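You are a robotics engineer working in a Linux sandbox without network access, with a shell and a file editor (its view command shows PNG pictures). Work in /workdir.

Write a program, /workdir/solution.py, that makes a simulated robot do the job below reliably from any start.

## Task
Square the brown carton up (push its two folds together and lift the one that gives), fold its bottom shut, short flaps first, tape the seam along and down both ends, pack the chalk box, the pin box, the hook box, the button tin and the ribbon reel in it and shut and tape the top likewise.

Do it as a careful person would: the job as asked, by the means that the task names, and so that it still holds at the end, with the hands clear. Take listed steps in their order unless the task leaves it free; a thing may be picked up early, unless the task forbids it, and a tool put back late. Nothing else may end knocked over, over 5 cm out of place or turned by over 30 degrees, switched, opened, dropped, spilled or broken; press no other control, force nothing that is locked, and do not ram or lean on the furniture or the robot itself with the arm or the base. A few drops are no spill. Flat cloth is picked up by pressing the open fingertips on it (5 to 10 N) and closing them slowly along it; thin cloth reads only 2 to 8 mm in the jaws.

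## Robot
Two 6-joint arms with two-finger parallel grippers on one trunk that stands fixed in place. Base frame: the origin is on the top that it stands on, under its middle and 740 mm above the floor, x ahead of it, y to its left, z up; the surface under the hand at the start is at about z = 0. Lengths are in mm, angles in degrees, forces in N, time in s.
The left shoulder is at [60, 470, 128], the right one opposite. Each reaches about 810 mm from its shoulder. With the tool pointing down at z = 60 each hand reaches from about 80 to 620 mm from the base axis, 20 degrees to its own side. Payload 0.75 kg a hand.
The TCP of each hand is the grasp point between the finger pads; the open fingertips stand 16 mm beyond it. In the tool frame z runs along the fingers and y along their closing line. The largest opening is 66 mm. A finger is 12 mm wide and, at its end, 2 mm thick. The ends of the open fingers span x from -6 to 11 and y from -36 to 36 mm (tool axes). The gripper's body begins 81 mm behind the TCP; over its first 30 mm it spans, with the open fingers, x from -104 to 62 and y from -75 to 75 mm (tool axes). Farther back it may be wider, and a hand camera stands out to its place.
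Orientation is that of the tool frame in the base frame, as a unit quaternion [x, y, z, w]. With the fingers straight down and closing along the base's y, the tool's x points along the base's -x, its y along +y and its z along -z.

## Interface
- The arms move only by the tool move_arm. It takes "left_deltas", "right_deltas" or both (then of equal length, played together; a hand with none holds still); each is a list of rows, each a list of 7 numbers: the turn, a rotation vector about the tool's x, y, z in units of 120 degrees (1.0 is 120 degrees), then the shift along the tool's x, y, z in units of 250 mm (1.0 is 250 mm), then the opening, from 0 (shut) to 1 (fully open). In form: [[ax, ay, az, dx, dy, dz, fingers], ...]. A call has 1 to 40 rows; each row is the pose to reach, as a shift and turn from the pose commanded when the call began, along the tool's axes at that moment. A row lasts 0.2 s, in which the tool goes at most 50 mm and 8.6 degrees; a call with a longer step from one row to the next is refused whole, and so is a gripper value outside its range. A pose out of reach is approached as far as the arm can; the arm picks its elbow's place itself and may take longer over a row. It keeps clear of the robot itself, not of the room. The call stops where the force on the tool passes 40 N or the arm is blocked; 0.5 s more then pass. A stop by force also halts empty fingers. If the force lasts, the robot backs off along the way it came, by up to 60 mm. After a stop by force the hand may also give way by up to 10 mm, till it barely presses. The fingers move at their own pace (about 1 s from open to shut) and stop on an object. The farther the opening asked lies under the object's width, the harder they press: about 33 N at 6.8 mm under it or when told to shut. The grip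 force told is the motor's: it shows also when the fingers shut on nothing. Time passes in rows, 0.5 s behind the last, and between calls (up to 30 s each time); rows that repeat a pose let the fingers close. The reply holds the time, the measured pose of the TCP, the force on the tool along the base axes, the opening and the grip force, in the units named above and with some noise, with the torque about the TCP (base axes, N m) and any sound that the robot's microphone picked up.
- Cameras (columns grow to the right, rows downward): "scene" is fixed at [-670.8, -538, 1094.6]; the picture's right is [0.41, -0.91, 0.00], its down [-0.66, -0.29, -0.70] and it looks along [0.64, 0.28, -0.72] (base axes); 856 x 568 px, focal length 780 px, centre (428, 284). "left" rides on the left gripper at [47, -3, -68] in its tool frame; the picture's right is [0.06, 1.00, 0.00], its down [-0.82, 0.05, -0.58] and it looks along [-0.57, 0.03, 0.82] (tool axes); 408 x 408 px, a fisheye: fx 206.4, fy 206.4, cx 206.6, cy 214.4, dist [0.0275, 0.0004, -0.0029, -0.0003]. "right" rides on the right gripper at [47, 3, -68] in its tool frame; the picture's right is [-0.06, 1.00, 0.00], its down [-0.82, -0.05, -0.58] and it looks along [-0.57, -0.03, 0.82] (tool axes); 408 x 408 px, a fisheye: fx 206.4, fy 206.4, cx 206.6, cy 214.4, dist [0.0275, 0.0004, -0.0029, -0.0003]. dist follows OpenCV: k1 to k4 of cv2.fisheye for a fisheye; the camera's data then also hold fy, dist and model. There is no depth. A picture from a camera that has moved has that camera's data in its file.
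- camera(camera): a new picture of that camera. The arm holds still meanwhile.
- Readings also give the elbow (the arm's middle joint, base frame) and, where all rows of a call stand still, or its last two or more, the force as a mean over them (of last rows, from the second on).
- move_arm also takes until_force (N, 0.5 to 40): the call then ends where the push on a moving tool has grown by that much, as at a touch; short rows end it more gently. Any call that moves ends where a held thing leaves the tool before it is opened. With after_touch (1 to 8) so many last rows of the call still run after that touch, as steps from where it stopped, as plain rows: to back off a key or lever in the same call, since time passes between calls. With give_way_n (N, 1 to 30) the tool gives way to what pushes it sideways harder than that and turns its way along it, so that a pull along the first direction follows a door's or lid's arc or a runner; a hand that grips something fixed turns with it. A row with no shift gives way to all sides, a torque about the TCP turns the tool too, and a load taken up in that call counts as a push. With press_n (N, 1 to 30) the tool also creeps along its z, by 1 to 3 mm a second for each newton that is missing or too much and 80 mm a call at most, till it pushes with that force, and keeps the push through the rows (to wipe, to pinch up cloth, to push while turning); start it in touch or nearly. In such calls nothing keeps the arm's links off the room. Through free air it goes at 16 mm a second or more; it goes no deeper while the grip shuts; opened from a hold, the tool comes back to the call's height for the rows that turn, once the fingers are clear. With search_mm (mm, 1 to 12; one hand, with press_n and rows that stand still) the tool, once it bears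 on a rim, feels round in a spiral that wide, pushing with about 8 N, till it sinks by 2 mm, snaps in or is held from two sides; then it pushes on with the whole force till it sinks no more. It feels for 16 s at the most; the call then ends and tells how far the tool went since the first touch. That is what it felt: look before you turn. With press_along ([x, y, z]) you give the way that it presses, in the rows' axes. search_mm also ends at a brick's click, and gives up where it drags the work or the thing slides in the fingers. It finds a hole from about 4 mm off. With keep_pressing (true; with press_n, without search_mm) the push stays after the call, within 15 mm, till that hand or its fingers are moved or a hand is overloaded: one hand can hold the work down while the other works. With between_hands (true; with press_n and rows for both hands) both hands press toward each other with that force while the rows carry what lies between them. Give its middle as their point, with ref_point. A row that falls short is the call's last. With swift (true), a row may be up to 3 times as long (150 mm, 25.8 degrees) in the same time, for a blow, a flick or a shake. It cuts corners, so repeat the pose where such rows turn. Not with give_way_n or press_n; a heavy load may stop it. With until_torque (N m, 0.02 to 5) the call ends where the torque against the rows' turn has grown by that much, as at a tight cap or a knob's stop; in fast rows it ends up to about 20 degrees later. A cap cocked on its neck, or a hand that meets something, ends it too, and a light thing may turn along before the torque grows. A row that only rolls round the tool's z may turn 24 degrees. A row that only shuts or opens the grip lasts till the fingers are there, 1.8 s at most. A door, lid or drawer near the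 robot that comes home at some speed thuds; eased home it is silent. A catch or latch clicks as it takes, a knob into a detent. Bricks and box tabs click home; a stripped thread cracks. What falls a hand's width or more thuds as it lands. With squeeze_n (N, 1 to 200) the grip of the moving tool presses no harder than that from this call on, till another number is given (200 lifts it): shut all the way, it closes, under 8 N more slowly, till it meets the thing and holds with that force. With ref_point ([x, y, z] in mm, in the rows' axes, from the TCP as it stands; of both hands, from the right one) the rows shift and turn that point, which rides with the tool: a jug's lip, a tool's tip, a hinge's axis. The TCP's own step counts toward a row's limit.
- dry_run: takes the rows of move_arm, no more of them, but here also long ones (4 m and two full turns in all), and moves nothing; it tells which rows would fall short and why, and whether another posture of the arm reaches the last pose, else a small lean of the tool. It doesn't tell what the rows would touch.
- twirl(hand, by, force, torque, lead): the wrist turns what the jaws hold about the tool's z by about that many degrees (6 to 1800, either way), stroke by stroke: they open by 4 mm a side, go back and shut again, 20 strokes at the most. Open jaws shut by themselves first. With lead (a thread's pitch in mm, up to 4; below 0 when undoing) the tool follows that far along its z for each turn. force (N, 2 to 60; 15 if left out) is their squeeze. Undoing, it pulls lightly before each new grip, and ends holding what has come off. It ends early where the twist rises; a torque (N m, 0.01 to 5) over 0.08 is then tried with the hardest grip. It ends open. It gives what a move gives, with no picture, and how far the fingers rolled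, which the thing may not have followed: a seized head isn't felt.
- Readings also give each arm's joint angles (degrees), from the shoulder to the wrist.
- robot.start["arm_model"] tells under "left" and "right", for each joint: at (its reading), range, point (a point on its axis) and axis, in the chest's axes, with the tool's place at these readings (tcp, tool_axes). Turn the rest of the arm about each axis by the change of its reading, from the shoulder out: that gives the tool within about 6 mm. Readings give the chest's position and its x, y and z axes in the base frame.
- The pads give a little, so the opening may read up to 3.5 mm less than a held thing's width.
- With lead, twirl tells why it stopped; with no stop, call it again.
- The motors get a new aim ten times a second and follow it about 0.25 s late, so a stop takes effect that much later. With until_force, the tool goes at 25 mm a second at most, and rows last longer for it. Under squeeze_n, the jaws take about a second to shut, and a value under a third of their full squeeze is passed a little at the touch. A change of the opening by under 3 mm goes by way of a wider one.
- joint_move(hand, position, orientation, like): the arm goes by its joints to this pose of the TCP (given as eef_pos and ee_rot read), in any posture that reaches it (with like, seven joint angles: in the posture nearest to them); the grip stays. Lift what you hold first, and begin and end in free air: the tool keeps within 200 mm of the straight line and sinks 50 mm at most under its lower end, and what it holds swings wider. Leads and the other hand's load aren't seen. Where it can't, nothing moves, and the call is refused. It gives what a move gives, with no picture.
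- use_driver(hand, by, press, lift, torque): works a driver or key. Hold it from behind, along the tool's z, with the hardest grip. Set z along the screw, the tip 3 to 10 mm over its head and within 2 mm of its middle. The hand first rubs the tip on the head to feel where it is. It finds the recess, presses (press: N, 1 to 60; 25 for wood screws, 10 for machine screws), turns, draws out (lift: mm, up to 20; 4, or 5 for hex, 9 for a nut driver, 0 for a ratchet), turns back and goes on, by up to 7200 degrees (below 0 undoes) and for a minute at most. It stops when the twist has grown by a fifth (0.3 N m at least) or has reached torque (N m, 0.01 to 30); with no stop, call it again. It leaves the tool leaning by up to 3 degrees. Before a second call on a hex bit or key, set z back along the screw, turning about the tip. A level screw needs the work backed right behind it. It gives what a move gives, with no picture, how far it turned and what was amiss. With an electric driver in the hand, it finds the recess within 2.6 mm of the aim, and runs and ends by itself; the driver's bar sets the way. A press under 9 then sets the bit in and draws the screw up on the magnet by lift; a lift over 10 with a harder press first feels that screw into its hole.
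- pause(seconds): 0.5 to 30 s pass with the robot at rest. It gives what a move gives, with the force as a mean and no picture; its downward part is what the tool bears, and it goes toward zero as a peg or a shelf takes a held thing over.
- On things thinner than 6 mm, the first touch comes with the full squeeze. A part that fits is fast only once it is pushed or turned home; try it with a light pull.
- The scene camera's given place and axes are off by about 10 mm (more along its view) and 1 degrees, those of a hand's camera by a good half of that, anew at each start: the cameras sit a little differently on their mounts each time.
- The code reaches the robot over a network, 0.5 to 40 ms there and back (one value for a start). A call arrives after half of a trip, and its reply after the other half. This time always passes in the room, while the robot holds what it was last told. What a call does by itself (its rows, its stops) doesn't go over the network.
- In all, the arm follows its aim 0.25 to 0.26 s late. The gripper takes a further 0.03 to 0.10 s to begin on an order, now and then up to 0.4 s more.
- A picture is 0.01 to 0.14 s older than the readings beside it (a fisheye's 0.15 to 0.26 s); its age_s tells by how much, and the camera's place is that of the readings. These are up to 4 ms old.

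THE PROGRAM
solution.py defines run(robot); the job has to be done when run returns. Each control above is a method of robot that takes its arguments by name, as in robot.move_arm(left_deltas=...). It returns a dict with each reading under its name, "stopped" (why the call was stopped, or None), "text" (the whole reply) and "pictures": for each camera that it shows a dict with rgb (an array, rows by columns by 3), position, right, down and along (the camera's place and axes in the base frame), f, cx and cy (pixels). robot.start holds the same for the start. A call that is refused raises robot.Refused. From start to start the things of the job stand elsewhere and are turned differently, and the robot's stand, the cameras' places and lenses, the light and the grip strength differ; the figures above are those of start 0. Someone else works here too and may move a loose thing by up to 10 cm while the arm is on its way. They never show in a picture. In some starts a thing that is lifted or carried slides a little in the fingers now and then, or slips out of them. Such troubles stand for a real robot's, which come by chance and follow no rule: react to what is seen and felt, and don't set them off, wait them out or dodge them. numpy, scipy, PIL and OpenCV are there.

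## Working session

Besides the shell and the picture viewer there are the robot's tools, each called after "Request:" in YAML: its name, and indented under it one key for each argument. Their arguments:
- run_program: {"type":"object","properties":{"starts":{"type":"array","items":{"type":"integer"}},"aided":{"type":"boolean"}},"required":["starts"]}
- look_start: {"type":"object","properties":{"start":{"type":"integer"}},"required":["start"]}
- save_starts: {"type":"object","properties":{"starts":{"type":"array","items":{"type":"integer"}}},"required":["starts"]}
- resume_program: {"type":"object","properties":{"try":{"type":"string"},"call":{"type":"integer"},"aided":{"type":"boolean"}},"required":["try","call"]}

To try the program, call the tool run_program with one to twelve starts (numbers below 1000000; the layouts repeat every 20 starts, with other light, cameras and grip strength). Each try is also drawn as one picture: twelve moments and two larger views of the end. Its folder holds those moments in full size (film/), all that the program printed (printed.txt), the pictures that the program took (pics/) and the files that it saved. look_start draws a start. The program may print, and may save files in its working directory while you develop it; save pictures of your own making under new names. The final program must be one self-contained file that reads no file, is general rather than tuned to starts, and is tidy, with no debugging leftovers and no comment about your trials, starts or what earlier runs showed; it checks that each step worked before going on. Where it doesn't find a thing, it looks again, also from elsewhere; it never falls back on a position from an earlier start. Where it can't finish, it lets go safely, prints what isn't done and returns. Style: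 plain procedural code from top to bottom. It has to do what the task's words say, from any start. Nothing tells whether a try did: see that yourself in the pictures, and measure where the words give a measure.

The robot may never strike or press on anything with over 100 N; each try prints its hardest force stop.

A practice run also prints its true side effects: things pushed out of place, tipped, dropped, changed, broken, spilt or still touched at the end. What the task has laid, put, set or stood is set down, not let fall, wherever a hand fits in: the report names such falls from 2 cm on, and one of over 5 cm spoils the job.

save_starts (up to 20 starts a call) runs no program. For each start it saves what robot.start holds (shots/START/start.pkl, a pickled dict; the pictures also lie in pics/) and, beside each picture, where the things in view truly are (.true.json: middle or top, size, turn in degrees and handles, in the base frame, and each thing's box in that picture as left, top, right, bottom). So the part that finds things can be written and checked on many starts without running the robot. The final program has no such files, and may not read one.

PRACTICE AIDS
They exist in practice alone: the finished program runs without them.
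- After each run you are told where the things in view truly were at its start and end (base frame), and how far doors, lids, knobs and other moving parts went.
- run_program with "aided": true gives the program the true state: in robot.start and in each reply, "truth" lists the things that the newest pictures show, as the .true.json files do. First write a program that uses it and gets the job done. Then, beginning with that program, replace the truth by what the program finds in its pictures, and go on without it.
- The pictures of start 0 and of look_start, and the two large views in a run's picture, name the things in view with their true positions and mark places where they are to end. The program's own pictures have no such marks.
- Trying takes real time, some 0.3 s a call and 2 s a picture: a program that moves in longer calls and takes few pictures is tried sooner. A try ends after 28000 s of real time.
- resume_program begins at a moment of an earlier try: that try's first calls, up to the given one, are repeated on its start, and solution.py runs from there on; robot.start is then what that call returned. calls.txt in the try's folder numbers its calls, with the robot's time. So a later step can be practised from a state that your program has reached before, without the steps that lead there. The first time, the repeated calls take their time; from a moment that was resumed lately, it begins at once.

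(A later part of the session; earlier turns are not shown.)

```bash
cd /workdir && export OMP_NUM_THREADS=1; python3 dev/gun4.py '069_*' -150 30 | cut -c1-900
```

```text
120B@290:11 b-1 L25 F19R|-18 b-1 L25 F18R|-69 b-0 L13 F21R|-127,-11 b-20 L-4 F1RS|-147,1 b-21 L7 F-2|-128,13 b-2 L57 F-2|-138,-8 b-1 L57 F0|-138,-24 b-2 L58 F0|-125,-27 b-8 L57 F2|-126,-30 b-4 L56 F1|-125,-31 b6 L55 F5R|-124,-35 b3 L51 F6|-125,-45 b-2 L46 F7R|-125,-49 b-2 L47 F8|-125,-53 b-3 L47 F7|-124,-60 b-4 L47 F7|-124,-69 b-4 L47 F6|-126,-72 b-5 L42 F6|-129,-67 b-2 L38 F6|-133,-65 b0 L33 F8|-138,-63 b-2 L28 F8|-140,-60 b-4 L24 F8|-139,-53 b-5 L20 F7|-140,-49 b-3 L16 F8|-142,-46 b-2 L12 F9|-146,-43 b-2 L7 F9|
121B@324:23 b-0 L19 F19R|-6 b-1 L20 F20R|-37 b0 L19 F20R|-70 b1 L12 F21R|-82 b-3 L11 F20R|-91 b-3 L11 F22|-101 b-7 L11 F22R|-129,3 b-13 L13 F-7|-129,18 b-8 L58 F-2|-129,11 b-1 L58 F-4|-128,12 b1 L58 F-5|-144,-5 b8 L57 F1|-141,-21 b5 L57 F1|-126,-29 b-3 L58 F2|-125,-28 b2 L58 F0|-124,-32 b10 L55 F4|-125,-31 b11 L52 F6R|-125,-32 b8 L49 F7|-126,-42 b5 L48 F8|-125,-47 b4 L48 F6R|-125,-51 b2 L48 F5|-125,-58 b1 L48 F7|-124,-65 b2 L49 F6|-125,-73 b4 L43 F5|-126,-67 b5 L39 F8|-131,-65 b6 L35 F7|-136,-63 b5 L30 F8|-140,-61 b6 L25 F9|-141,-57 b4 L21 F8|-141,-51 b4 L17 F8|-141,-45 b2 L13 F8|-144,-42 b2 L8 F8|
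122B@284:14 b23 L24 F20S|-14 b24 L25 F17|-97,6 b-7 L3 F17|-128,-14 b-3 L-2 F1|-144,-2 b1 L8 F1|-129,15 b-3 L57 F-3|-142,-7 b-2 L57 F0|-139,-23 b-3 L57 F1|-125,-29 b-8 L57 F4|-124,-28 b-2 L57 F0|-126,-32 b5 L56 F5|-125,-32 b10 L52 F6|-126,-40 b3 L50 F9|-125,-46 b2 L50 F8|-125,-50 b4 L50 F8|-124,-57 b5 L50 F6|-124,-64 b5 L50 F8|-125,-72 b-0 L44 F7|-125,-67 b6 L41 F8|
123B@263:11 b-4 L24 F17R|-19 b-6 L24 F17R|-25 b-3 L25 F17|-36 b-5 L24 F17|-45 b-2 L24 F17R|-53 b-3 L25 F16|-62 b-2 L25 F17R|-105 b-10 L19 F-3R|-126,14 b-2 L56 F-3|-140,-7 b2 L56 F1|-140,-23 b3 L56 F1|-124,-25 b-5 L56 F1|-125,-26 b-0 L55 F0|-125,-27 b3 L55 F1|-124,-31 b9 L53 F3|-124,-31 b10 L50 F6R|-126,-40 b5 L47 F7|-125,-44 b5 L47 F6R|-124,-49 b3 L47 F7|-126,-57 b3 L46 F6|-124,-65 b2 L47 F7|-125,-69 b4 L42 F6|-128,-63 b5 L37 F7|-132,-62 b7 L32 F6|-134,-59 b7 L28 F8|-138,-57 b5 L24 F8|-138,-51 b5 L20 F6|-140,-47 b6 L15 F7|-144,-45 b7 L10 F7|-145,-42 b6 L6 F8|
123T@747:9 b-5 L23 F17R|-20 b-5 L23 F17R|-28 b-5 L23 F18|-39 b-6 L23 F18R|-48 b-6 L23 F17|-60 b-5 L22 F18R|-68 b-6 L22 F18|-102 b-16 L20 F-3R|-130,12 b-12 L55 F-3R|-130 b-7 L55 F-5|-129 b-1 L56 F-4|-144,-11 b5 L55 F0|-140,-24 b2 L56 F1|-125,-21 b-6 L57 F1|-126,-21 b-3 L56 F0|-124,-26 b4 L54 F4|-125,-23 b5 L51 F6R|-125,-27 b-2 L48 F8|-126,-32 b-5 L47 F7|-124,-37 b-7 L47 F7|-125,-45 b-5 L47 F6R|-125,-53 b-5 L47 F7SR|-125,-61 b-3 L47 F7R|-124,-67 b-8 L42 F5S|-127,-64 b-1 L37 F6|
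126B@315:13 b1 L24 F16R|-15 b2 L25 F17R|-26 b2 L24 F18R|-31 b0 L25 F17|-42 b-1 L25 F19R|-53 b-0 L24 F18|-59 b-1 L25 F18R|-91 b-7 L23 F-2R|-137,5 b-13 L52 F-2|-137,0 b-10 L52 F-5|-136,-1 b-6 L53 F0|-125,-20 b-9 L57 F2|-124,-24 b-3 L54 F5|-125,-27 b-2 L50 F5R|-126,-32 b0 L47 F7|-124,-36 b-2 L47 F7|-125,-44 b-6 L47 F8R|-123,-49 b-9 L47 F6|-126,-55 b-7 L46 F5|-125,-61 b-7 L46 F7|-125,-69 b-8 L46 F6|-131,-69 b-5 L37 F8|-134,-66 b-6 L33 F7|-139,-64 b-6 L28 F9|-140,-59 b-6 L24 F9|-140,-54 b-6 L20 F7|-141,-48 b-8 L16 F8|-145,-45 b-7 L11 F8|-145,-41 b-10 L7 F8|
126T@976:12 b0 L24 F16R|-18 b-1 L24 F16R|-63 b1 L13 F18R|-111 b-11 L1 F10R|-128,-12 b-21 L-1 F3S|-141,1 b-19 L8 F-6|-124,21 b2 L57 F-2|-139,-3 b1 L57 F1|-137,-17 b-0 L57 F0|-125,-23 b-6 L58 F4|-124,-26 b-4 L57 F1|-124,-25 b1 L57 F1|-126,-34 b6 L53 F5R|-126,-34 b3 L46 F6|-125,-40 b-1 L46 F6|-124,-44 b-2 L46 F5R|-125,-52 b-3 L45 F5SR|-124,-60 b-5 L46 F5R|-125,-69 b-5 L45 F4|-129,-68 b-3 L37 F8|-134,-65 b-3 L32 F8|-138,-62 b-3 L27 F8|-142,-58 b-3 L23 F8|-144,-55 b-3 L19 F7|-146,-49 b-5 L14 F7|-144,-43 b-7 L10 F8|-147,-40 b-9 L6 F6|
127B@244:22 b-1 L26 F18R|-8 b1 L27 F19R|-60 b4 L14 F22R|-66 b1 L13 F23|-129,-11 b-22 L-4 F1RS|-149,-2 b-22 L5 F2|-125,12 b9 L57 F-3|-136,-6 b7 L58 F0|-138,-25 b4 L57 F0|-124,-26 b0 L57 F2|-125,-27 b6 L56 F1|-127,-33 b12 L54 F5R|-126,-37 b10 L50 F6|-124,-36 b7 L47 F6|-125,-43 b8 L47 F7R|-125,-51 b4 L47 F6|-124,-57 b3 L47 F6|-125,-61 b3 L46 F6|-125,-70 b1 L46 F6|-132,-68 b4 L36 F7|-136,-65 b6 L32 F8|-137,-61 b4 L28 F7|-140,-59 b5 L23 F8|-139,-53 b3 L20 F7|-140,-47 b2 L15 F8|-142,-43 b2 L11 F8|-145,-41 b5 L6 F8|
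129B@281:7 b-0 L23 F18R|-22 b-1 L23 F19R|-67 b-4 L14 F17R|-128,-12 b-22 L-2 F1RS|-145,4 b-24 L7 F-6|-129,18 b-1 L57 F-2|-145,-4 b-3 L56 F1|-142,-20 b-5 L56 F0|-126,-24 b-12 L57 F1|-125,-24 b-7 L57 F0|-125,-27 b4 L55 F4|-125,-29 b3 L51 F4R|-123,-29 b-3 L49 F7|-125,-38 b-6 L47 F6|-125,-43 b-7 L47 F6R|-124,-48 b-10 L47 F6|-124,-55 b-9 L47 F6|-124,-64 b-8 L47 F5|-126,-71 b-13 L42 F5|-128,-65 b-7 L38 F7|-131,-63 b-5 L33 F6|-136,-61 b-5 L29 F6|-139,-59 b-6 L24 F8|-137,-51 b-5 L20 F7|-138,-48 b-8 L16 F6|-141,-45 b-8 L12 F7|-142,-42 b-9 L8 F8|
129T@782:26 b-8 L20 F17R|-1 b-7 L20 F17R|-28 b-6 L21 F16R|-70 b-6 L11 F19R|-127,-11 b-22 L-1 F1R|-129,-12 b-23 L-1 F1S|-142,4 b-25 L9 F-5|-128,21 b-1 L57 F-3|-142,-1 b-0 L57 F1|-140,-16 b-0 L57 F1|-124,-21 b-8 L58 F2|-125,-21 b-4 L57 F0|-123,-20 b-1 L57 F0|-124,-27 b4 L55 F5R|-124,-36 b1 L48 F7|-126,-40 b-1 L47 F5|-125,-46 b-4 L47 F6R|-124,-54 b-4 L48 F5SR|-124,-62 b-5 L47 F5R|-125,-68 b-10 L42 F5S|-127,-64 b0 L37 F6|
132B@256:3 b0 L20 F24R|-27 b1 L20 F25R|-60 b-1 L13 F24R|-98 b-7 L2 F22R|-128,-12 b-14 L-3 F0S|-134,-2 b-9 L9 F0|-127,14 b-6 L57 F-2|-142,-6 b-5 L57 F0|-141,-23 b-7 L57 F0|-124,-26 b-13 L58 F2|-126,-28 b-5 L56 F1|-124,-28 b0 L56 F4R|-126,-38 b-5 L50 F9|-124,-40 b-2 L51 F7|-124,-47 b-4 L51 F8R|-124,-53 b-3 L51 F7|-125,-63 b-2 L50 F6|-124,-69 b-5 L45 F7|-124,-66 b-5 L41 F8S|
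132T@634:-0 b-3 L20 F17R|-30 b-3 L20 F18R|-106 b-10 L1 F16R|-126,-13 b-18 L-1 F2S|-128,-11 b-21 L-1 F1|-141,0 b-20 L9 F-6|-132,18 b-1 L57 F-3|-143,-2 b0 L57 F0|-141,-18 b-4 L57 F1|-125,-22 b-12 L58 F3|-125,-22 b-7 L57 F0|-126,-23 b-2 L57 F0|-126,-28 b5 L55 F4|-124,-25 b3 L51 F7R|-125,-25 b-1 L51 F5|-126,-28 b-7 L49 F8|-125,-34 b-10 L49 F7|-126,-40 b-10 L48 F6|-126,-47 b-9 L48 F6R|-125,-55 b-9 L48 F5SR|-125,-64 b-9 L48 F5R|-126,-71 b-9 L42 F6|-126,-64 b-6 L38 F8S|-146,-50 b-20 L44 F1|
133B@275:1 b-3 L22 F18R|-27 b-3 L23 F17R|-127,-10 b-11 L-3 F1R|-146,-2 b-12 L7 F1S|-130,17 b0 L57 F-3|-142,-4 b0 L57 F0|-140,-19 b2 L58 F0|-128,-24 b-5 L57 F1|-128,-28 b0 L56 F1|-125,-29 b8 L55 F3|-126,-29 b8 L52 F4R|-127,-30 b5 L48 F7|-125,-39 b-1 L47 F6|-126,-44 b-1 L47 F5|-126,-49 b0 L47 F6R|-126,-57 b1 L47 F5|-126,-65 b2 L47 F6|-124,-70 b-2 L42 F5|-128,-66 b3 L38 F5|-133,-64 b4 L33 F6|-137,-62 b4 L28 F7|-140,-59 b2 L24 F8|-143,-54 b3 L19 F6|-141,-49 b1 L16 F7|-142,-45 b-0 L12 F6|-143,-42 b-1 L7 F7|
133T@917:6 b-6 L22 F16R|-26 b-7 L22 F16R|-106 b-10 L0 F13R|-128,-11 b-20 L-2 F1S|-142,1 b-21 L8 F-6|-123,19 b1 L57 F-3|-137,-3 b-2 L57 F0|-136,-19 b-1 L57 F0|-126,-21 b-10 L57 F4|-125,-21 b-5 L57 F1|-125,-29 b3 L54 F6R|-123,-29 b-1 L47 F7|-126,-38 b-5 L46 F6|-125,-41 b-8 L46 F5|-125,-49 b-8 L46 F6R|-125,-57 b-10 L46 F4SR|-125,-65 b-8 L46 F5R|-126,-69 b-13 L41 F7S|-131,-65 b-7 L36 F7|
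135B@260:1 b0 L21 F22R|-29 b-3 L21 F21R|-65 b0 L13 F23R|-76 b-4 L13 F24R|-85 b-5 L13 F24|-96 b-6 L13 F23|-139,2 b-20 L9 F-5|-130,16 b-14 L57 F-3|-128,12 b-10 L57 F-6|-130 b-5 L57 F-6|-141,-6 b-0 L57 F1|-141,-21 b-2 L57 F1|-126,-26 b-13 L57 F2|-124,-26 b-7 L57 F1|-124,-24 b-4 L58 F0|-125,-28 b3 L55 F2|-125,-32 b3 L51 F6SR|-126,-33 b-1 L49 F8|-125,-33 b-3 L49 F8|-124,-40 b-7 L49 F9|-125,-47 b-9 L49 F8R|-125,-52 b-8 L49 F6|-124,-57 b-6 L49 F6|-124,-64 b-5 L49 F8|-124,-70 b-8 L44 F5|-125,-66 b-5 L40 F7S|
135T@651:-2 b0 L20 F19R|-32 b2 L20 F20R|-63 b0 L13 F20R|-76 b-2 L12 F21R|-82 b-4 L13 F22|-91 b-6 L13 F22R|-131,6 b-16 L12 F-4|-125,20 b-15 L58 F-3|-126,15 b-7 L57 F-4|-125,16 b-1 L58 F-5|-139,-2 b5 L57 F0|-138,-16 b5 L58 F1|-125,-27 b-7 L57 F3|-124,-24 b-4 L57 F1|-125,-27 b0 L57 F1|-124,-32 b7 L54 F4|-124,-30 b10 L50 F6R|-125,-31 b6 L50 F7|-124,-39 b2 L49 F9|-124,-43 b1 L49 F7R|-124,-49 b1 L49 F8|-125,-56 b-1 L48 F8SR|-126,-65 b1 L48 F8R|-125,-71 b-3 L43 F7|-125,-65 b-0 L39 F8S|
139B@259:13 b-4 L24 F17R|-17 b-4 L24 F17R|-126,-9 b-15 L-4 F2R|-144,2 b-17 L6 F-6S|-124,16 b-3 L56 F-2|-136,-5 b-2 L57 F0|-137,-22 b-0 L56 F0|-125,-25 b-5 L56 F1|-125,-29 b3 L53 F4R|-123,-31 b1 L48 F7|-125,-40 b-1 L47 F7|-124,-43 b-2 L47 F7R|-124,-48 b-3 L47 F8|-126,-57 b-3 L47 F6|-124,-64 b-3 L47 F6|-125,-69 b-5 L42 F7S|-127,-63 b1 L37 F7|
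139T@630:10 b-7 L22 F18R|-21 b-3 L22 F17R|-104 b-7 L0 F16R|-128,-12 b-16 L-3 F1S|-141,0 b-19 L7 F-6|-122,15 b0 L56 F-3|-136,-7 b2 L56 F1|-133,-21 b0 L57 F1|-126,-23 b-6 L56 F3|-125,-22 b-1 L56 F1|-124,-28 b6 L54 F5R|-125,-27 b3 L50 F6|-125,-31 b2 L47 F7|-125,-36 b1 L47 F8|-125,-40 b-1 L47 F6|-125,-48 b-2 L47 F5R|-125,-55 b-2 L47 F7SR|-124,-65 b-4 L46 F6R|-127,-69 b-9 L41 F6S|-126,-67 b-6 L41 F6|-129,-63 b-2 L37 F7|
```

```bash
cd /workdir && export OMP_NUM_THREADS=1; grep -n 'tape_seam\|grip m' runs/069_start135/log.txt | sed -n 1,70p | cut -c1-170
```

```text
296:>>   255 grip m0.80 val 4,1 roller 134,34,126 err -8,-4,0 roller err -9,-7,1
301:>>   259 grip m0.71 val 15,4 roller 110,34,147 err 0,-5,1 roller err -3,-6,1
302:260 tape_seam t432 r 334,12,312 e 123,276,-184 F -3,-6,-7 w22 | in 203,-20,161 yaw -164.0 bB=90 fB=91 lB=94 rB=95  
303:261 tape_seam/see_grip cam right in 203,-20,161 yaw -164.0 bB=90 fB=91 lB=94 rB=95
304:>>   261 grip m0.74 val 15,3 roller 111,34,147 err 2,-5,-1 roller err 0,-6,0
305:262 tape_seam t433 r 332,11,310 e 2,-2,-19 F -4,-5,-8 w22 | in 203,-20,161 yaw -164.0 bB=90 fB=91 lB=94 rB=95  
306:263 tape_seam t434 r 331,15,310 e 1,3,-17 F -4,-5,-8 w22 | in 203,-20,161 yaw -164.0 bB=90 fB=91 lB=94 rB=95  
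307:264 tape_seam t436 r 332,11,312 e 5,-6,-15 F -1,-4,-7 w22 | in 203,-20,161 yaw -164.0 bB=90 fB=91 lB=94 rB=95  heard: rip
308:265 tape_seam t437 r 332,17,310 e 14,0,-18 F -1,-4,-9 w22 | in 203,-20,161 yaw -164.0 bB=90 fB=91 lB=94 rB=95  
309:266 tape_seam t438 r 324,19,303 e 8,-4,-25 F 9,8,0 w23 | c 204,-19,121 yaw 17 v 0,0,-100 bB=90 fB=91 lB=94 lW=91 rB=95  
310:267 tape_seam t439 r 318,19,314 e 17,-1,-19 F 9,8,-1 w22 | in 203,-20,161 yaw -164.0 bB=90 fB=91 lB=94 rB=95  
311:268 tape_seam t441 r 306,19,328 e 12,-1,-17 F 8,8,-1 w22 | in 203,-20,161 yaw -164.0 bB=90 fB=91 lB=94 rB=95  heard: rip
312:269 tape_seam t442 r 278,11,341 e -6,-6,-17 F 7,7,-1 w22 | in 203,-20,161 yaw -164.0 bB=90 fB=91 lB=94 rB=95  
313:270 tape_seam t444 r 250,6,349 e -10,-2,-18 F 2,6,0 w22 | in 203,-20,161 yaw -164.0 bB=90 fB=91 lB=94 rB=95  
314:271 tape_seam t445 r 251,2,350 e 9,1,-23 F 4,6,0 w22 | in 203,-20,161 yaw -164.0 bB=90 fB=91 lB=94 rB=95  
315:272 tape_seam t446 r 250,-1,353 e 7,3,-20 F 1,1,-5 w22 | in 203,-20,161 yaw -164.0 bB=90 fB=91 lB=94 rB=95  
316:273 tape_seam t447 r 246,-2,362 e 5,5,-21 F 0,-1,-5 w22 | in 203,-20,161 yaw -164.0 bB=90 fB=91 lB=94 rB=95  
317:274 tape_seam t448 r 252,-3,367 e 11,3,-21 F -2,-4,-8 w22 | in 203,-20,161 yaw -164.0 bB=90 fB=91 lB=94 rB=95  
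318:275 tape_seam t450 r 267,0,368 e 16,5,-16 F -2,-5,3 w22 | in 203,-20,161 yaw -164.0 bB=90 fB=91 lB=94 rB=95  heard: rip
319:276 tape_seam t451 r 274,-2,368 e 11,-1,-3 F -1,-2,12 w22 | in 203,-20,161 yaw -164.0 bB=91 fB=91 lB=94 rB=95  
320:277 tape_seam t452 r 274,-3,368 e 1,-1,13 F 2,4,16 w22 | in 204,-20,161 yaw -164.0 bB=91 fB=91 lB=94 rB=95  
321:278 tape_seam t454 r 252,-17,365 e -22,-12,10 F 2,4,19 w23 | in 204,-20,161 yaw -164.0 bB=91 fB=91 lB=95 rB=96  
322:279 tape_seam t456 r 227,-26,364 e -25,-10,17 F 4,3,20 w23 | in 204,-20,161 yaw -164.0 bB=91 fB=91 lB=95 rB=96  heard: rip
323:280 tape_seam t460 l 174,40,193 e 47,77,25 F 0,0,1 w30 | c 205,-24,121 yaw 17 v 0,0,-100 bB=91 fB=91 fT=-5 lB=96 lW=91 rB=98  
324:281 tape_seam t461 l 172,40,192 e -2,0,-1 F 1,-1,1 w30 | c 205,-24,121 yaw 17 v 0,0,-100 bB=91 fB=91 fT=-5 lB=96 lW=91 rB=98  
325:282 tape_seam t462 l 172,40,189 e 0,1,-7 F 1,0,1 w30 | c 205,-24,121 yaw 17 v 0,0,-100 bB=91 fB=91 fT=-5 lB=96 lW=91 rB=98  
326:283 tape_seam t463 l 172,39,187 e 1,-1,-2 F 0,0,4 w30 | c 205,-23,121 yaw 17 v 0,0,-100 bB=91 fB=91 fT=-5 lB=96 lW=91 rB=98  
327:284 tape_seam t464 l 172,38,187 e 0,-2,5 F 0,0,10 w30 | c 205,-23,121 yaw 17 v 0,0,-100 bB=91 fB=91 fT=-5 lB=96 lW=91 rB=98  
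328:285 tape_seam t465 l 172,37,186 e 0,-3,12 F 1,-1,14 w30 | c 205,-23,121 yaw 17 v 0,0,-100 bB=91 fB=91 fT=-5 lB=96 lW=91 rB=98  
329:286 tape_seam t465 l 172,40,186 e 0,-3,16 F 1,-2,16 w30 | c 205,-23,121 yaw 17 v 0,0,-100 bB=91 fB=91 fT=-5 lB=96 lW=91 rB=98  
330:287 tape_seam t466 l 173,40,186 e 0,-7,19 F 1,-1,17 w30 | c 205,-23,121 yaw 17 v 0,0,-100 bB=91 fB=91 fT=-5 lB=96 lW=91 rB=98  
331:288 tape_seam t468 r 205,-31,365 e -12,-6,19 F 4,3,20 w24 | c 205,-23,121 yaw 17 v 0,0,-100 bB=91 fB=91 fT=-5 lB=96 lW=91 rB=98  heard: rip
332:289 tape_seam t470 r 177,-38,365 e -18,-8,20 F 3,3,22 w24 | c 205,-23,121 yaw 17 v 0,0,-100 bB=91 fB=91 fT=-5 lB=96 lW=91 rB=98  heard: rip
333:290 tape_seam t472 r 147,-47,365 e -18,-9,20 F 2,4,21 w24 | c 205,-23,121 yaw 17 v 0,0,-100 bB=91 fB=91 fT=-5 lB=96 lW=91 rB=98  heard: rip
334:291 tape_seam/see_grip cam right c 205,-23,121 yaw 17 v 0,0,-100 bB=91 fB=91 fT=-5 lB=96 lW=91 rB=98
335:>>   291 grip m0.75 val 12,2 roller 120,11,145 err 1,-2,0 roller err -1,-3,1
336:292 tape_seam t473 r 138,-49,368 e 1,-2,22 F 3,4,23 w24 | c 205,-23,121 yaw 17 v 0,0,-100 bB=91 fB=91 fT=-5 lB=96 lW=91 rB=98  heard: rip
337:293 tape_seam t474 r 129,-56,368 e -1,-5,22 F 2,4,24 w24 | c 205,-23,121 yaw 17 v 0,0,-100 bB=91 fB=91 fT=-5 lB=96 lW=91 rB=98  heard: rip
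338:294 tape_seam t476 r 121,-60,368 e -2,-3,22 F 3,4,24 w24 | c 205,-23,121 yaw 17 v 0,0,-100 bB=91 fB=91 fT=-5 lB=96 lW=91 rB=98  
339:295 tape_seam t477 r 112,-63,368 e -3,-2,22 F 4,5,23 w24 | c 205,-23,121 yaw 17 v 0,0,-100 bB=91 fB=91 fT=-5 lB=96 lW=91 rB=98  
340:296 tape_seam t479 r 80,-70,364 e -26,-6,18 F -1,-1,-5 w22 | c 204,-20,121 yaw 17 v 0,0,-100 bB=91 fB=91 lB=97 lW=91 rB=98  
341:297 tape_seam/see_grip cam right c 204,-20,121 yaw 17 v 0,0,-100 bB=91 fB=91 lB=97 lW=91 rB=98
342:>>   297 grip m0.69 val 12,4 roller 119,38,142 err 2,-3,1 roller err 0,-4,3
343:298 tape_seam t485 r -50,-107,318 e -128,-35,-63 F -1,1,-3 w22 | c 204,-20,121 yaw 17 v 0,0,-100 bB=91 fB=91 lB=96 lW=91 rB=98  
344:299 tape_seam t486 r -51,-101,312 e -2,6,-15 F 2,-2,-6 w22 | c 204,-20,121 yaw 17 v 0,0,-100 bB=91 fB=91 lB=96 lW=91 rB=98  
345:300 tape_seam t487 r -53,-96,311 e -2,3,-16 F 3,-3,-6 w22 | c 204,-20,121 yaw 17 v 0,0,-100 bB=91 fB=91 lB=95 lW=91 rB=98  
346:301 tape_seam t489 r -65,-95,296 e -12,-1,-32 F -1,0,-2 w22 | c 204,-20,121 yaw 17 v 0,0,-100 bB=91 fB=91 lB=95 lW=91 rB=97  
347:302 tape_seam t490 r -64,-96,281 e 3,-1,-25 F -1,0,-3 w22 | c 204,-20,121 yaw 17 v 0,0,-100 bB=91 fB=91 lB=95 lW=91 rB=97  
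348:303 tape_seam/see_grip cam right c 204,-20,121 yaw 17 v 0,0,-100 bB=91 fB=91 lB=95 lW=91 rB=97
349:>>   303 grip m0.75 val 12,3 roller 118,38,142 err -1,-1,1 roller err -2,-4,0
350:304 tape_seam t492 r -49,-101,274 e 16,-4,-15 F -3,2,-3 w22 | c 204,-20,121 yaw 17 v 0,0,-100 bB=91 fB=91 lB=95 lW=91 rB=97  
351:305 tape_seam t493 r -48,-99,274 e -1,4,-16 F -1,-1,-4 w22 | c 204,-20,121 yaw 17 v 0,0,-100 bB=90 fB=91 lB=95 lW=91 rB=97  
352:306 tape_seam t494 r -48,-96,275 e 0,1,-15 F 1,-3,-6 w22 | c 204,-20,121 yaw 17 v 0,0,-100 bB=90 fB=91 lB=95 lW=91 rB=97  
353:307 tape_seam t495 r -45,-89,278 e 4,3,-12 F -2,-2,-5 w22 | c 204,-19,121 yaw 17 v 0,0,-100 bB=90 fB=91 lB=95 lW=91 rB=97  
354:308 tape_seam t497 r -36,-87,283 e 1,-1,-14 F -6,0,-6 w24 | c 204,-19,121 yaw 17 v 0,0,-100 bB=90 fB=91 lB=95 lW=91 rB=97  heard: snap, rip
355:309 tape_seam t498 r -32,-87,287 e -7,-1,-16 F -8,1,-3 w23 | c 204,-18,121 yaw 16 v 0,0,-100 bB=90 fB=91 lB=95 lW=91 rB=97  
356:310 tape_seam t499 r -29,-90,288 e -16,-4,-17 F -9,1,-4 w23 | c 205,-18,121 yaw 17 v 0,0,-100 bB=90 fB=91 lB=95 lW=91 rB=97  
357:311 tape_seam t500 r -27,-94,279 e -15,-3,-26 F -9,0,-3 w23 | c 206,-18,121 yaw 17 v 0,0,-100 bB=90 fB=91 lB=95 lW=91 rB=97  
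358:312 tape_seam t501 r -27,-95,272 e -15,-1,-24 F -8,-1,-2 w23 | c 206,-18,121 yaw 17 v 0,0,-100 bB=90 fB=91 lB=94 lW=91 rB=96  heard: rip
359:313 tape_seam t502 r -27,-95,269 e -15,-2,-20 F -6,-2,-2 w23 | c 206,-17,121 yaw 17 v 0,0,-100 bB=90 fB=91 lB=94 lW=91 rB=96  
360:314 tape_seam t503 r -27,-94,262 e -15,-3,-19 F -6,-1,-2 w23 | c 206,-17,121 yaw 17 v 0,0,-100 bB=90 fB=91 lB=94 lW=91 rB=96  
361:315 tape_seam t504 r -28,-94,255 e -15,-3,-18 F -8,-2,-3 w23 | c 206,-17,121 yaw 17 v 0,0,-100 bB=90 fB=91 lB=94 lW=91 rB=96  
362:316 tape_seam t506 r -13,-90,259 e 0,1,-5 F -5,-2,-6 w23 | c 206,-17,121 yaw 17 v 0,0,-100 bB=90 fB=91 lB=94 lW=91 rB=96  
363:317 tape_seam t507 r -4,-83,271 e -5,4,-11 F -7,-1,-4 w23 | c 206,-17,121 yaw 17 v 0,0,-100 bB=90 fB=91 lB=94 lW=91 rB=96  heard: snap
364:318 tape_seam t509 r -35,-112,273 e -48,-30,-19 F 1,0,-5 w23 | c 206,-17,121 yaw 17 v 0,0,-100 bB=90 fB=91 lB=94 lW=91 rB=96  
365:319 tape_seam t511 r -20,-176,367 e 16,-64,76 F -1,1,-7 w23 | c 206,-17,121 yaw 17 v 0,0,-100 bB=90 fB=91 lB=94 lW=91 rB=96  
366:320 tape_seam t513 l 250,86,259 e 78,40,95 F -2,3,-2 w30 | c 206,-17,122 yaw 17 v 0,0,-100 bB=90 fB=91 lB=94 lW=91 rB=96  
367:321 tape_seam t516 r 215,-259,484 e 231,-81,102 F 1,0,-6 w23 | c 206,-17,122 yaw 17 v 0,0,-100 bB=90 fB=91 lB=94 lW=91 rB=96  
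368:322 scenetape_seam cam scene c 206,-17,122 yaw 17 v 0,0,-100 bB=90 fB=91 lB=94 lW=91 rB=96
369:>> 260-322 tape_seam t516 c 206,-17,122 yaw 17 v 0,0,-100 bB=90 fB=91 lB=94 lW=91 rB=96
```

```bash
cd /workdir && export OMP_NUM_THREADS=1; python3 dev/gun4.py '067_*' -150 -40 | cut -c1-700; diff <(sed -n '/^def tape_seam/,/^def shut_and/p' dev/src_v6/p3.py) <(sed -n '/^def tape_seam/,/^def shut_and/p' src/p3.py); grep -n -A8 "^BESIDE" dev/src_v6/p3.py
```

```text
101B@321:-41 b15 L46 F11RRR|-70 b12 L59 F7R|-88 b14 L65 F5R|-102 b11 L66 F0R|-125,-24 b16 L57 F1|-125,-27 b21 L56 F6|-124,-35 b20 L51 F10|-125,-43 b17 L50 F8R|-126,-48 b16 L50 F8|-125,-52 b15 L50 F8|-125,-60 b14 L50 F9|-125,-68 b15 L47 F7|-125,-68 b15 L43 F7S|-145,-49 b-3 L48 F1|
101T@735:-42 b12 L47 F11RR|-70 b7 L60 F6RR|-89 b7 L65 F4R|-111 b8 L65 F1|-123,-22 b14 L57 F2|-124,-27 b14 L55 F7|-125,-29 b12 L49 F7|-125,-35 b10 L48 F6R|-125,-40 b9 L48 F7|-124,-47 b8 L48 F7R|-126,-55 b8 L47 F6SR|-124,-62 b7 L48 F6R|-124,-70 b1 L44 F6|-124,-68 b2 L41 F7S|-144,-51 b-14 L47 F1|
103B@290:-71 b1 L58 F5R|-89 b-2 L64 F4|-126,-31 b27 L56 F2|-125,-27 b24 L54 F6|-124,-28 b20 L48 F8|-124,-40 b15 L47 F9|-124,-48 b12 L47 F8R|-124,-52 b8 L47 F8|-126,-58 b10 L47 F8|-125,-64 b6 L43 F6S|-143,-42 b-10 L50 F2|
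104B@284:-66 b13 L59 F4RR|-85 b11 L64 F3R|-101 b7 L64 F-1R|-125,-23 b17 L55 F3|-124,-27 b20 L53 F5|-124,-30 b17 L47 F7|-125,-38 b10 L46 F9R|-125,-44 b9 L46 F8R|-126,-51 b10 L45 F8|-124,-56 b7 L46 F7|-126,-64 b8 L45 F7|-125,-71 b6 L42 F7S|-147,-54 b-14 L48 F1|
104T@676:-42 b14 L46 F10RRR|-70 b8 L59 F6R|-89 b9 L64 F2R|-105 b7 L65 F1R|-125,-27 b13 L56 F3|-126,-24 b16 L54 F5|-126,-24 b19 L50 F7|-124,-31 b15 L47 F7|-126,-37 b13 L46 F7|-125,-43 b13 L47 F6R|-125,-51 b13 L47 F7SR|-125,-60 b11 L46 F5R|-125,-66 b6 L43 F5|-128,-65 b6 L38 F6S|-147,-50 b-14 L45 F0|
105B@314:-67 b6 L59 F5RR|-86 b7 L65 F3R|-103 b5 L66 F1R|-124,-24 b16 L56 F3|-125,-29 b22 L54 F7|-125,-29 b19 L51 F7|-126,-40 b14 L47 F9|-125,-47 b9 L47 F8R|-126,-52 b6 L47 F8|-125,-59 b5 L46 F6|-125,-65 b4 L44 F7S|-146,-48 b-16 L49 F1|
106B@346:-71 b13 L58 F5R|-91 b8 L63 F4R|-105 b8 L64 F-0R|-124,-20 b14 L57 F1|-124,-22 b18 L56 F6|-125,-24 b16 L49 F9|-124,-33 b11 L49 F9R|-125,-38 b10 L48 F9|-124,-44 b8 L48 F8R|-125,-52 b5 L48 F8|-124,-57 b8 L48 F7|-125,-65 b6 L45 F6|-125,-65 b4 L41 F7S|-143,-47 b-7 L48 F1|
107B@242:-67 b4 L63 F1R|-88 b2 L66 F-0|-104 b1 L67 F-2|-139,-15 b-6 L58 F2R|-139,-35 b-1 L57 F0|-125,-32 b24 L58 F2|-124,-33 b27 L55 F5|-126,-38 b23 L48 F7|-126,-44 b20 L48 F6|-126,-53 b18 L47 F7|-125,-58 b14 L47 F6|-125,-62 b14 L47 F6|-125,-69 b14 L47 F5|-126,-75 b9 L44 F5|-127,-70 b12 L41 F6|-130,-68 b17 L37 F7|-134,-65 b19 L32 F7|-137,-62 b18 L28 F8|-142,-59 b19 L23 F7|-139,-52 b17 L19 F7S|
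107T@590:-66 b3 L61 F5|-87 b1 L66 F3|-102 b-3 L67 F1|-125,-25 b5 L56 F2|-126,-30 b9 L54 F7R|-124,-31 b4 L49 F8|-125,-38 b0 L48 F7|-125,-42 b1 L48 F7|-125,-47 b-0 L48 F6R|-126,-56 b-4 L47 F6SR|-125,-63 b-5 L48 F6R|-125,-70 b-8 L44 F6|-126,-68 b-4 L41 F7S|-150,-55 b-23 L45 F1|
108B@282:-42 b8 L45 F8RRR|-72 b3 L57 F4R|-91 b2 L62 F3R|-105 b-0 L63 F-1R|-125,-23 b13 L55 F2|-125,-23 b16 L53 F6R|-124,-22 b12 L50 F7|-125,-27 b9 L46 F7|-125,-35 b6 L46 F8|-125,-41 b5 L46 F8|-126,-47 b1 L45 F6R|-124,-52 b3 L46 F7|-124,-60 b3 L46 F7|-125,-69 b0 L42 F7S|-146,-51 b-24 L48 F0|
108T@690:-41 b4 L47 F7RRR|-74 b-1 L58 F2RR|-90 b-3 L63 F0R|-108 b-5 L63 F-1|-143,-14 b-7 L54 F2|-142,-32 b-3 L54 F0|-125,-25 b4 L56 F2|-123,-24 b5 L50 F7R|-124,-25 b2 L47 F7|-124,-32 b-4 L47 F6|-125,-37 b-5 L46 F5|-125,-45 b-6 L46 F5R|-125,-52 b-6 L46 F5SR|-127,-61 b-6 L45 F6R|-125,-66 b-8 L42 F4|-127,-65 b-7 L39 F6S|-148,-50 b-25 L44 F1|
110B@268:-74 b-2 L61 F2R|-92 b-1 L66 F-0|-106 b-1 L67 F-1R|-143,-16 b-2 L56 F2|-143,-35 b1 L56 F1|-126,-28 b21 L57 F3|-126,-26 b26 L54 F5|-124,-36 b17 L49 F8|-125,-42 b16 L48 F8|-124,-47 b16 L48 F7SR|-124,-53 b13 L48 F6|-124,-61 b13 L48 F7|-125,-70 b12 L44 F5|-125,-67 b14 L41 F6S|
110T@626:-45 b9 L46 F8RRR|-74 b4 L59 F6RR|-92 b0 L64 F3R|-146,-28 b-5 L50 F0|-126,-21 b4 L56 F0|-125,-23 b7 L55 F5|-124,-23 b8 L52 F6R|-124,-27 b2 L48 F7|-124,-32 b-0 L48 F7|-125,-36 b-0 L47 F6|-124,-44 b-1 L47 F6R|-125,-52 b-2 L47 F6SR|-124,-59 b-1 L48 F6R|-125,-66 b-7 L44 F5|-127,-67 b-6 L40 F5S|
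115B@262:-66 b3 L60 F5RR|-87 b-0 L66 F2R|-101 b-3 L67 F-2R|-140,-20 b-0 L56 F1|-139,-38 b0 L56 F1|-125,-32 b3 L57 F2|-124,-33 b9 L54 F5R|-125,-29 b10 L50 F9|-125,-37 b8 L50 F10|-125,-46 b5 L49 F11R|-125,-52 b1 L49 F9|-126,-60 b0 L49 F9|-126,-62 b-3 L45 F7|-125,-60 b-3 L42 F8S|
115T@647:-43 b18 L45 F11RR|-71 b13 L59 F7RR|-88 b10 L64 F3R|-111 b12 L64 F1|-124,-26 b19 L57 F4|-125,-35 b14 L49 F8|-126,-40 b11 L48 F8|-126,-44 b9 L48 F9|-127,-52 b8 L47 F8|-127,-61 b6 L47 F7|-127,-66 b1 L44 F7SRS|
117B@289:-45 b16 L44 F10RR|-72 b12 L57 F6R|-90 b12 L63 F5R|-105,12 b11 L64 F1R|-124,-19 b8 L57 F1|-125,-23 b15 L56 F5|-125,-25 b17 L52 F6R|-125,-32 b10 L50 F9|-124,-40 b7 L50 F9|-124,-45 b9 L50 F9R|-125,-50 b8 L50 F9|-125,-56 b7 L50 F9|-126,-64 b6 L46 F7|-126,-63 b7 L42 F6S|
117T@666:-44 b14 L45 F11RR|-72 b8 L57 F6R|-90 b8 L63 F3RR|-106 b6 L64 F1|-124,-24 b13 L58 F3|-124,-23 b16 L55 F6|-126,-27 b18 L49 F7|-125,-34 b11 L48 F8R|-125,-40 b6 L48 F8|-126,-44 b7 L48 F7R|-125,-52 b4 L48 F7SR|-124,-60 b4 L48 F7R|-125,-66 b-0 L44 F7|-128,-66 b1 L40 F6S|
119B@285:-45 b17 L45 F10RR|-71 b16 L58 F8R|-90 b14 L63 F4R|-105,11 b10 L64 F3R|-125,-26 b20 L56 F2|-124,-35 b17 L48 F7|-125,-42 b16 L48 F8R|-126,-48 b15 L47 F7|-125,-55 b14 L47 F6|-125,-62 b14 L47 F6|-125,-69 b13 L44 F6|-126,-67 b15 L41 F6S|-149,-56 b-5 L45 F0|
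4c4
<     trim = np.zeros(3)
---
>     trim = -Y * GUN_SWAY
10c10
<         return (local(chained(pose_of(RIGHT), held), *ROLLER) - local(box, z=middle + LID)) @ box.R
---
>         return (local(chained(pose_of(RIGHT), held), *ROLLER) - local(box, 0, -GUN_SWAY, middle + LID)) @ box.R
12a13
>         """Each step is repeated till the roller is on the seam."""
14,15c15,19
<             trim[1] = np.clip(trim[1] - 0.4 * roller()[1], -15, 15)
<             move(right=at(*step), mm=6, deg=2.5, hold=1)
---
>             for _ in range(4):
>                 move(right=at(*step), mm=6, deg=2.5, hold=1)
>                 trim[1] = np.clip(trim[1] - 0.7 * roller()[1], -40, 25)
>                 if abs(roller()[1]) < 6:
>                     break
33d36
<     held = see_grip(held)
36c39,44
<     trim[2] = np.clip(-22 - roller()[2], -15, 15) * 0.8
---
>     roll_till(lambda: roller()[0] < -92, (-88, -12, 8), (-9, 0, 0))
>     move(right=at(*ROUND_NEAR_EDGE[0]), mm=6, deg=2.5)
>     held = see_grip(held)
>     roll(*ROUND_NEAR_EDGE[1:])
>     held = see_grip(held)
>     trim += [0, -10, np.clip(-16 - roller()[2], -15, 15) * 0.8]
38,40c46,48
<     low = roll_till(lambda: roller()[2] < -46, (-88, 0, 58), (0, -8, 0))
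<     rig.heard.clear()
<     roll_till(lambda: 'snap' in rig.heard, low + (0, 3, -4), (0, 0, -4))
---
>     low = roll_till(lambda: roller()[2] < -46, (-88, 4, 58), (0, -8, 0))
>     roll(low + (0, 3, -6))
>     roll_till(lambda: rig.heard[-1:] == ['snap'], low + (0, 3, -11), (0, 0, -4))
516:BESIDE_CARTON = (0, -235, 150), 30
517-UP_FAR_END = [(134, -28, 12), (105, -26, 6), (86, -21, 5), (86, -9, 7), (88, 3, 11), (92, 15, 20), (98, 27, 28)]
518-FAR_HALF = [(86, 30, 22), (80, 14, 16), (76, -2, 12), (45, -10, 10), (10, -12, 10)]
519-NEAR_HALF = [(-40, -15, 20), (-80, -15, 36), (-100, -12, 50), (-112, -6, 57), (-128, 0, 58), (-144, 2, 58), (-140, -20, 58)]
520-ONTO_NEAR_END = [(-124, -18, 58), (-110, -11, 58), (-98, -4, 58)]
521-
522-
523-def steady_from_side(box, middle):
524-    """The left hand leaves the seam to the gun, and presses on the left flap instead."""
```

```bash
cd /workdir && export OMP_NUM_THREADS=1; for r in 123:262:345 126:314:400 121:322:410; do IFS=: read s a b <<< "$r"; echo "== $s"; awk -v a=$a -v b=$b '$1>=a && $1<=b' runs/069_start$s/log.txt | grep -E 'heard|cam ' | sed -E 's/\|.*heard/ heard/' | cut -c1-90; done; sed -n 1,12p runs/069_start123/calls.txt; grep -n -i 'heard\|snap' runs/069_start123/calls.txt | head
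```

```text
== 123
262 take_gun/see_grip cam right c 204,-23,121 yaw 15 v 0,0,-100 bB=89 fB=91 lB=93 lW=91 rB
264 tape_seam/see_grip cam right in 203,-24,161 yaw -166.0 bB=89 fB=91 lB=93 rB=94
268 tape_seam t434 r 325,17,302 e 7,-3,-24 F 9,5,-2 w22  heard: rip
270 tape_seam t436 r 305,20,326 e 10,-1,-18 F 8,6,-3 w22  heard: rip
271 tape_seam t438 r 279,14,338 e -4,-7,-18 F 7,5,-3 w22  heard: rip
276 tape_seam t444 r 265,2,366 e 14,2,-15 F -1,-2,4 w22  heard: rip
281 tape_seam t451 r 223,-22,361 e -29,-5,16 F 3,2,16 w23  heard: rip
289 tape_seam t462 r 203,-27,360 e -14,-5,17 F 4,3,17 w24  heard: rip
290 tape_seam t464 r 174,-33,360 e -21,-7,17 F 3,2,17 w24  heard: rip
291 tape_seam t466 r 144,-40,359 e -20,-8,17 F 4,1,17 w24  heard: rip
292 tape_seam/see_grip cam right c 204,-27,121 yaw 14 v 0,0,-100 bB=91 fB=91 fT=-4 lB=97 l
295 tape_seam t469 r 119,-44,359 e 0,-2,17 F 3,2,17 w24  heard: rip
297 tape_seam t471 r 101,-50,359 e -1,-2,16 F 3,2,17 w24  heard: rip
298 tape_seam t473 r 75,-53,361 e -18,-3,19 F 0,0,-3 w22  heard: rip
299 tape_seam/see_grip cam right c 204,-27,121 yaw 14 v 0,0,-100 bB=91 fB=91 fT=-4 lB=97 l
303 tape_seam/see_grip cam right c 204,-27,121 yaw 14 v 0,0,-100 bB=91 fB=91 fT=-4 lB=96 l
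308 tape_seam t488 r -35,-73,281 e -2,-2,-15 F -6,-1,-5 w22  heard: rip
311 tape_seam t491 r -25,-78,275 e -16,-2,-21 F -6,-2,-2 w23  heard: rip
327 withdraw t517 r 89,-50,417 e 14,1,102 F 1,-2,-7 w22  heard: snap
338 see_carton cam left c 242,-16,122 yaw 16 v 0,0,-100 bB=90 fB=91 lB=94 lW=91 rB=96
339 see_carton cam right c 242,-16,122 yaw 16 v 0,0,-100 bB=90 fB=91 lB=94 lW=91 rB=96
== 126
314 take_gun/see_grip cam right in 206,-22,161 yaw -166.0 bB=74 bT=3 fB=77 lB=90 rB=89
322 tape_seam/see_grip cam right in 206,-22,161 yaw -165.0 bB=86 fB=90 lB=90 rB=90
326 tape_seam t534 r 326,19,304 e 7,-2,-25 F 9,6,-1 w22  heard: rip
328 tape_seam t537 r 307,21,328 e 11,0,-18 F 8,5,-1 w22  heard: rip
335 tape_seam t546 r 267,2,366 e 16,2,-16 F -1,-4,3 w22  heard: rip
338 tape_seam t549 r 275,-2,367 e -1,1,13 F 2,4,14 w22  heard: rip
340 tape_seam t553 r 227,-26,360 e -27,-8,14 F 2,2,17 w24  heard: rip
349 tape_seam t565 r 206,-25,360 e -13,-4,17 F 4,2,17 w24  heard: rip
350 tape_seam t567 r 177,-31,360 e -18,-8,17 F 4,1,16 w24  heard: rip
351 tape_seam t569 r 148,-40,360 e -18,-8,17 F 4,3,17 w24  heard: rip
352 tape_seam/see_grip cam right c 209,-22,121 yaw 15 v 0,0,-100 bB=90 fB=90 lB=91 lW=92 r
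353 tape_seam t570 r 140,-43,360 e 2,-2,17 F 4,3,18 w24  heard: rip
355 tape_seam t572 r 123,-51,360 e 1,-1,16 F 4,2,19 w24  heard: rip
357 tape_seam t575 r 107,-54,360 e 2,-1,17 F 2,2,18 w24  heard: rip
358 tape_seam t577 r 79,-58,362 e -17,-2,18 F 0,0,-2 w23  heard: rip
359 tape_seam/see_grip cam right c 209,-22,121 yaw 15 v 0,0,-100 bB=90 fB=90 lB=91 lW=92 r
365 tape_seam/see_grip cam right c 209,-21,121 yaw 15 v 0,0,-100 bB=90 fB=90 lB=90 lW=92 r
368 tape_seam t592 r -31,-87,287 e -1,2,-16 F -5,-1,-5 w23  heard: rip
371 tape_seam t596 r -22,-86,277 e -14,-2,-26 F -8,0,-3 w24  heard: rip
388 withdraw t622 r 91,-59,415 e 14,0,97 F 1,-2,-7 w22  heard: snap
400 see_carton cam left c 250,-10,122 yaw 16 v 0,0,-100 bB=90 fB=90 lB=90 lW=92 rB=90
== 121
323 take_gun/see_grip cam right in 196,-19,161 yaw -165.0 bB=84 fB=86 lB=91 rB=91
330 tape_seam/see_grip cam right in 196,-20,161 yaw -165.0 bB=87 fB=90 lB=91 rB=91
335 tape_seam t638 r 329,19,309 e 8,-5,-16 F 8,5,-2 w22  heard: rip
337 tape_seam t641 r 309,21,329 e 10,-2,-14 F 8,5,-3 w22  heard: rip
338 tape_seam t643 r 282,14,341 e -5,-8,-15 F 8,5,-2 w22  heard: rip
341 tape_seam t646 r 257,3,352 e 11,0,-19 F 4,2,-5 w22  heard: rip
344 tape_seam t650 r 268,3,368 e 14,1,-15 F -1,-3,2 w22  heard: rip
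346 tape_seam t653 r 258,-9,369 e -18,-12,14 F 2,3,18 w22  heard: rip
347 tape_seam t655 r 225,-19,367 e -28,-13,20 F 3,4,17 w22  heard: rip
356 tape_seam t667 r 205,-25,366 e -15,-9,21 F 4,4,19 w22  heard: rip
357 tape_seam t669 r 176,-33,366 e -22,-10,22 F 3,3,20 w22  heard: rip
358 tape_seam t671 r 148,-40,367 e -21,-9,22 F 4,3,20 w22  heard: rip
359 tape_seam/see_grip cam right c 198,-21,121 yaw 15 v 0,0,-100 bB=90 fB=90 lB=92 lW=91 r
360 tape_seam t673 r 137,-44,368 e -3,-5,23 F 3,3,21 w23  heard: rip
361 tape_seam t674 r 130,-50,368 e -3,-6,23 F 2,3,20 w23  heard: rip
363 tape_seam t676 r 112,-56,368 e -3,-3,23 F 3,4,22 w23  heard: rip
365 tape_seam/see_grip cam right c 198,-21,121 yaw 15 v 0,0,-100 bB=90 fB=90 lB=92 lW=91 r
371 tape_seam/see_grip cam right c 198,-20,121 yaw 15 v 0,0,-100 bB=90 fB=90 lB=91 lW=91 r
376 tape_seam t696 r -37,-75,282 e -3,-3,-13 F -6,0,-5 w22  heard: rip
380 tape_seam t700 r -26,-81,275 e -17,-1,-21 F -7,0,-3 w23  heard: rip
396 withdraw t726 r 89,-52,419 e 13,1,100 F 0,-2,-7 w22  heard: snap
408 see_carton cam left c 237,-9,122 yaw 16 v 0,0,-100 bB=90 fB=90 lB=91 lW=91 rB=92
409 see_carton cam right c 237,-9,122 yaw 16 v 0,0,-100 bB=90 fB=90 lB=91 lW=91 rB=92
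1 0.9 s move_arm
2 4.5 s move_arm
3 4.5 s camera
4 4.5 s camera
5 6.3 s move_arm
6 6.3 s camera
7 6.4 s camera
8 8.6 s move_arm
9 8.6 s camera
10 8.7 s camera
11 12.7 s move_arm
12 12.7 s camera
```

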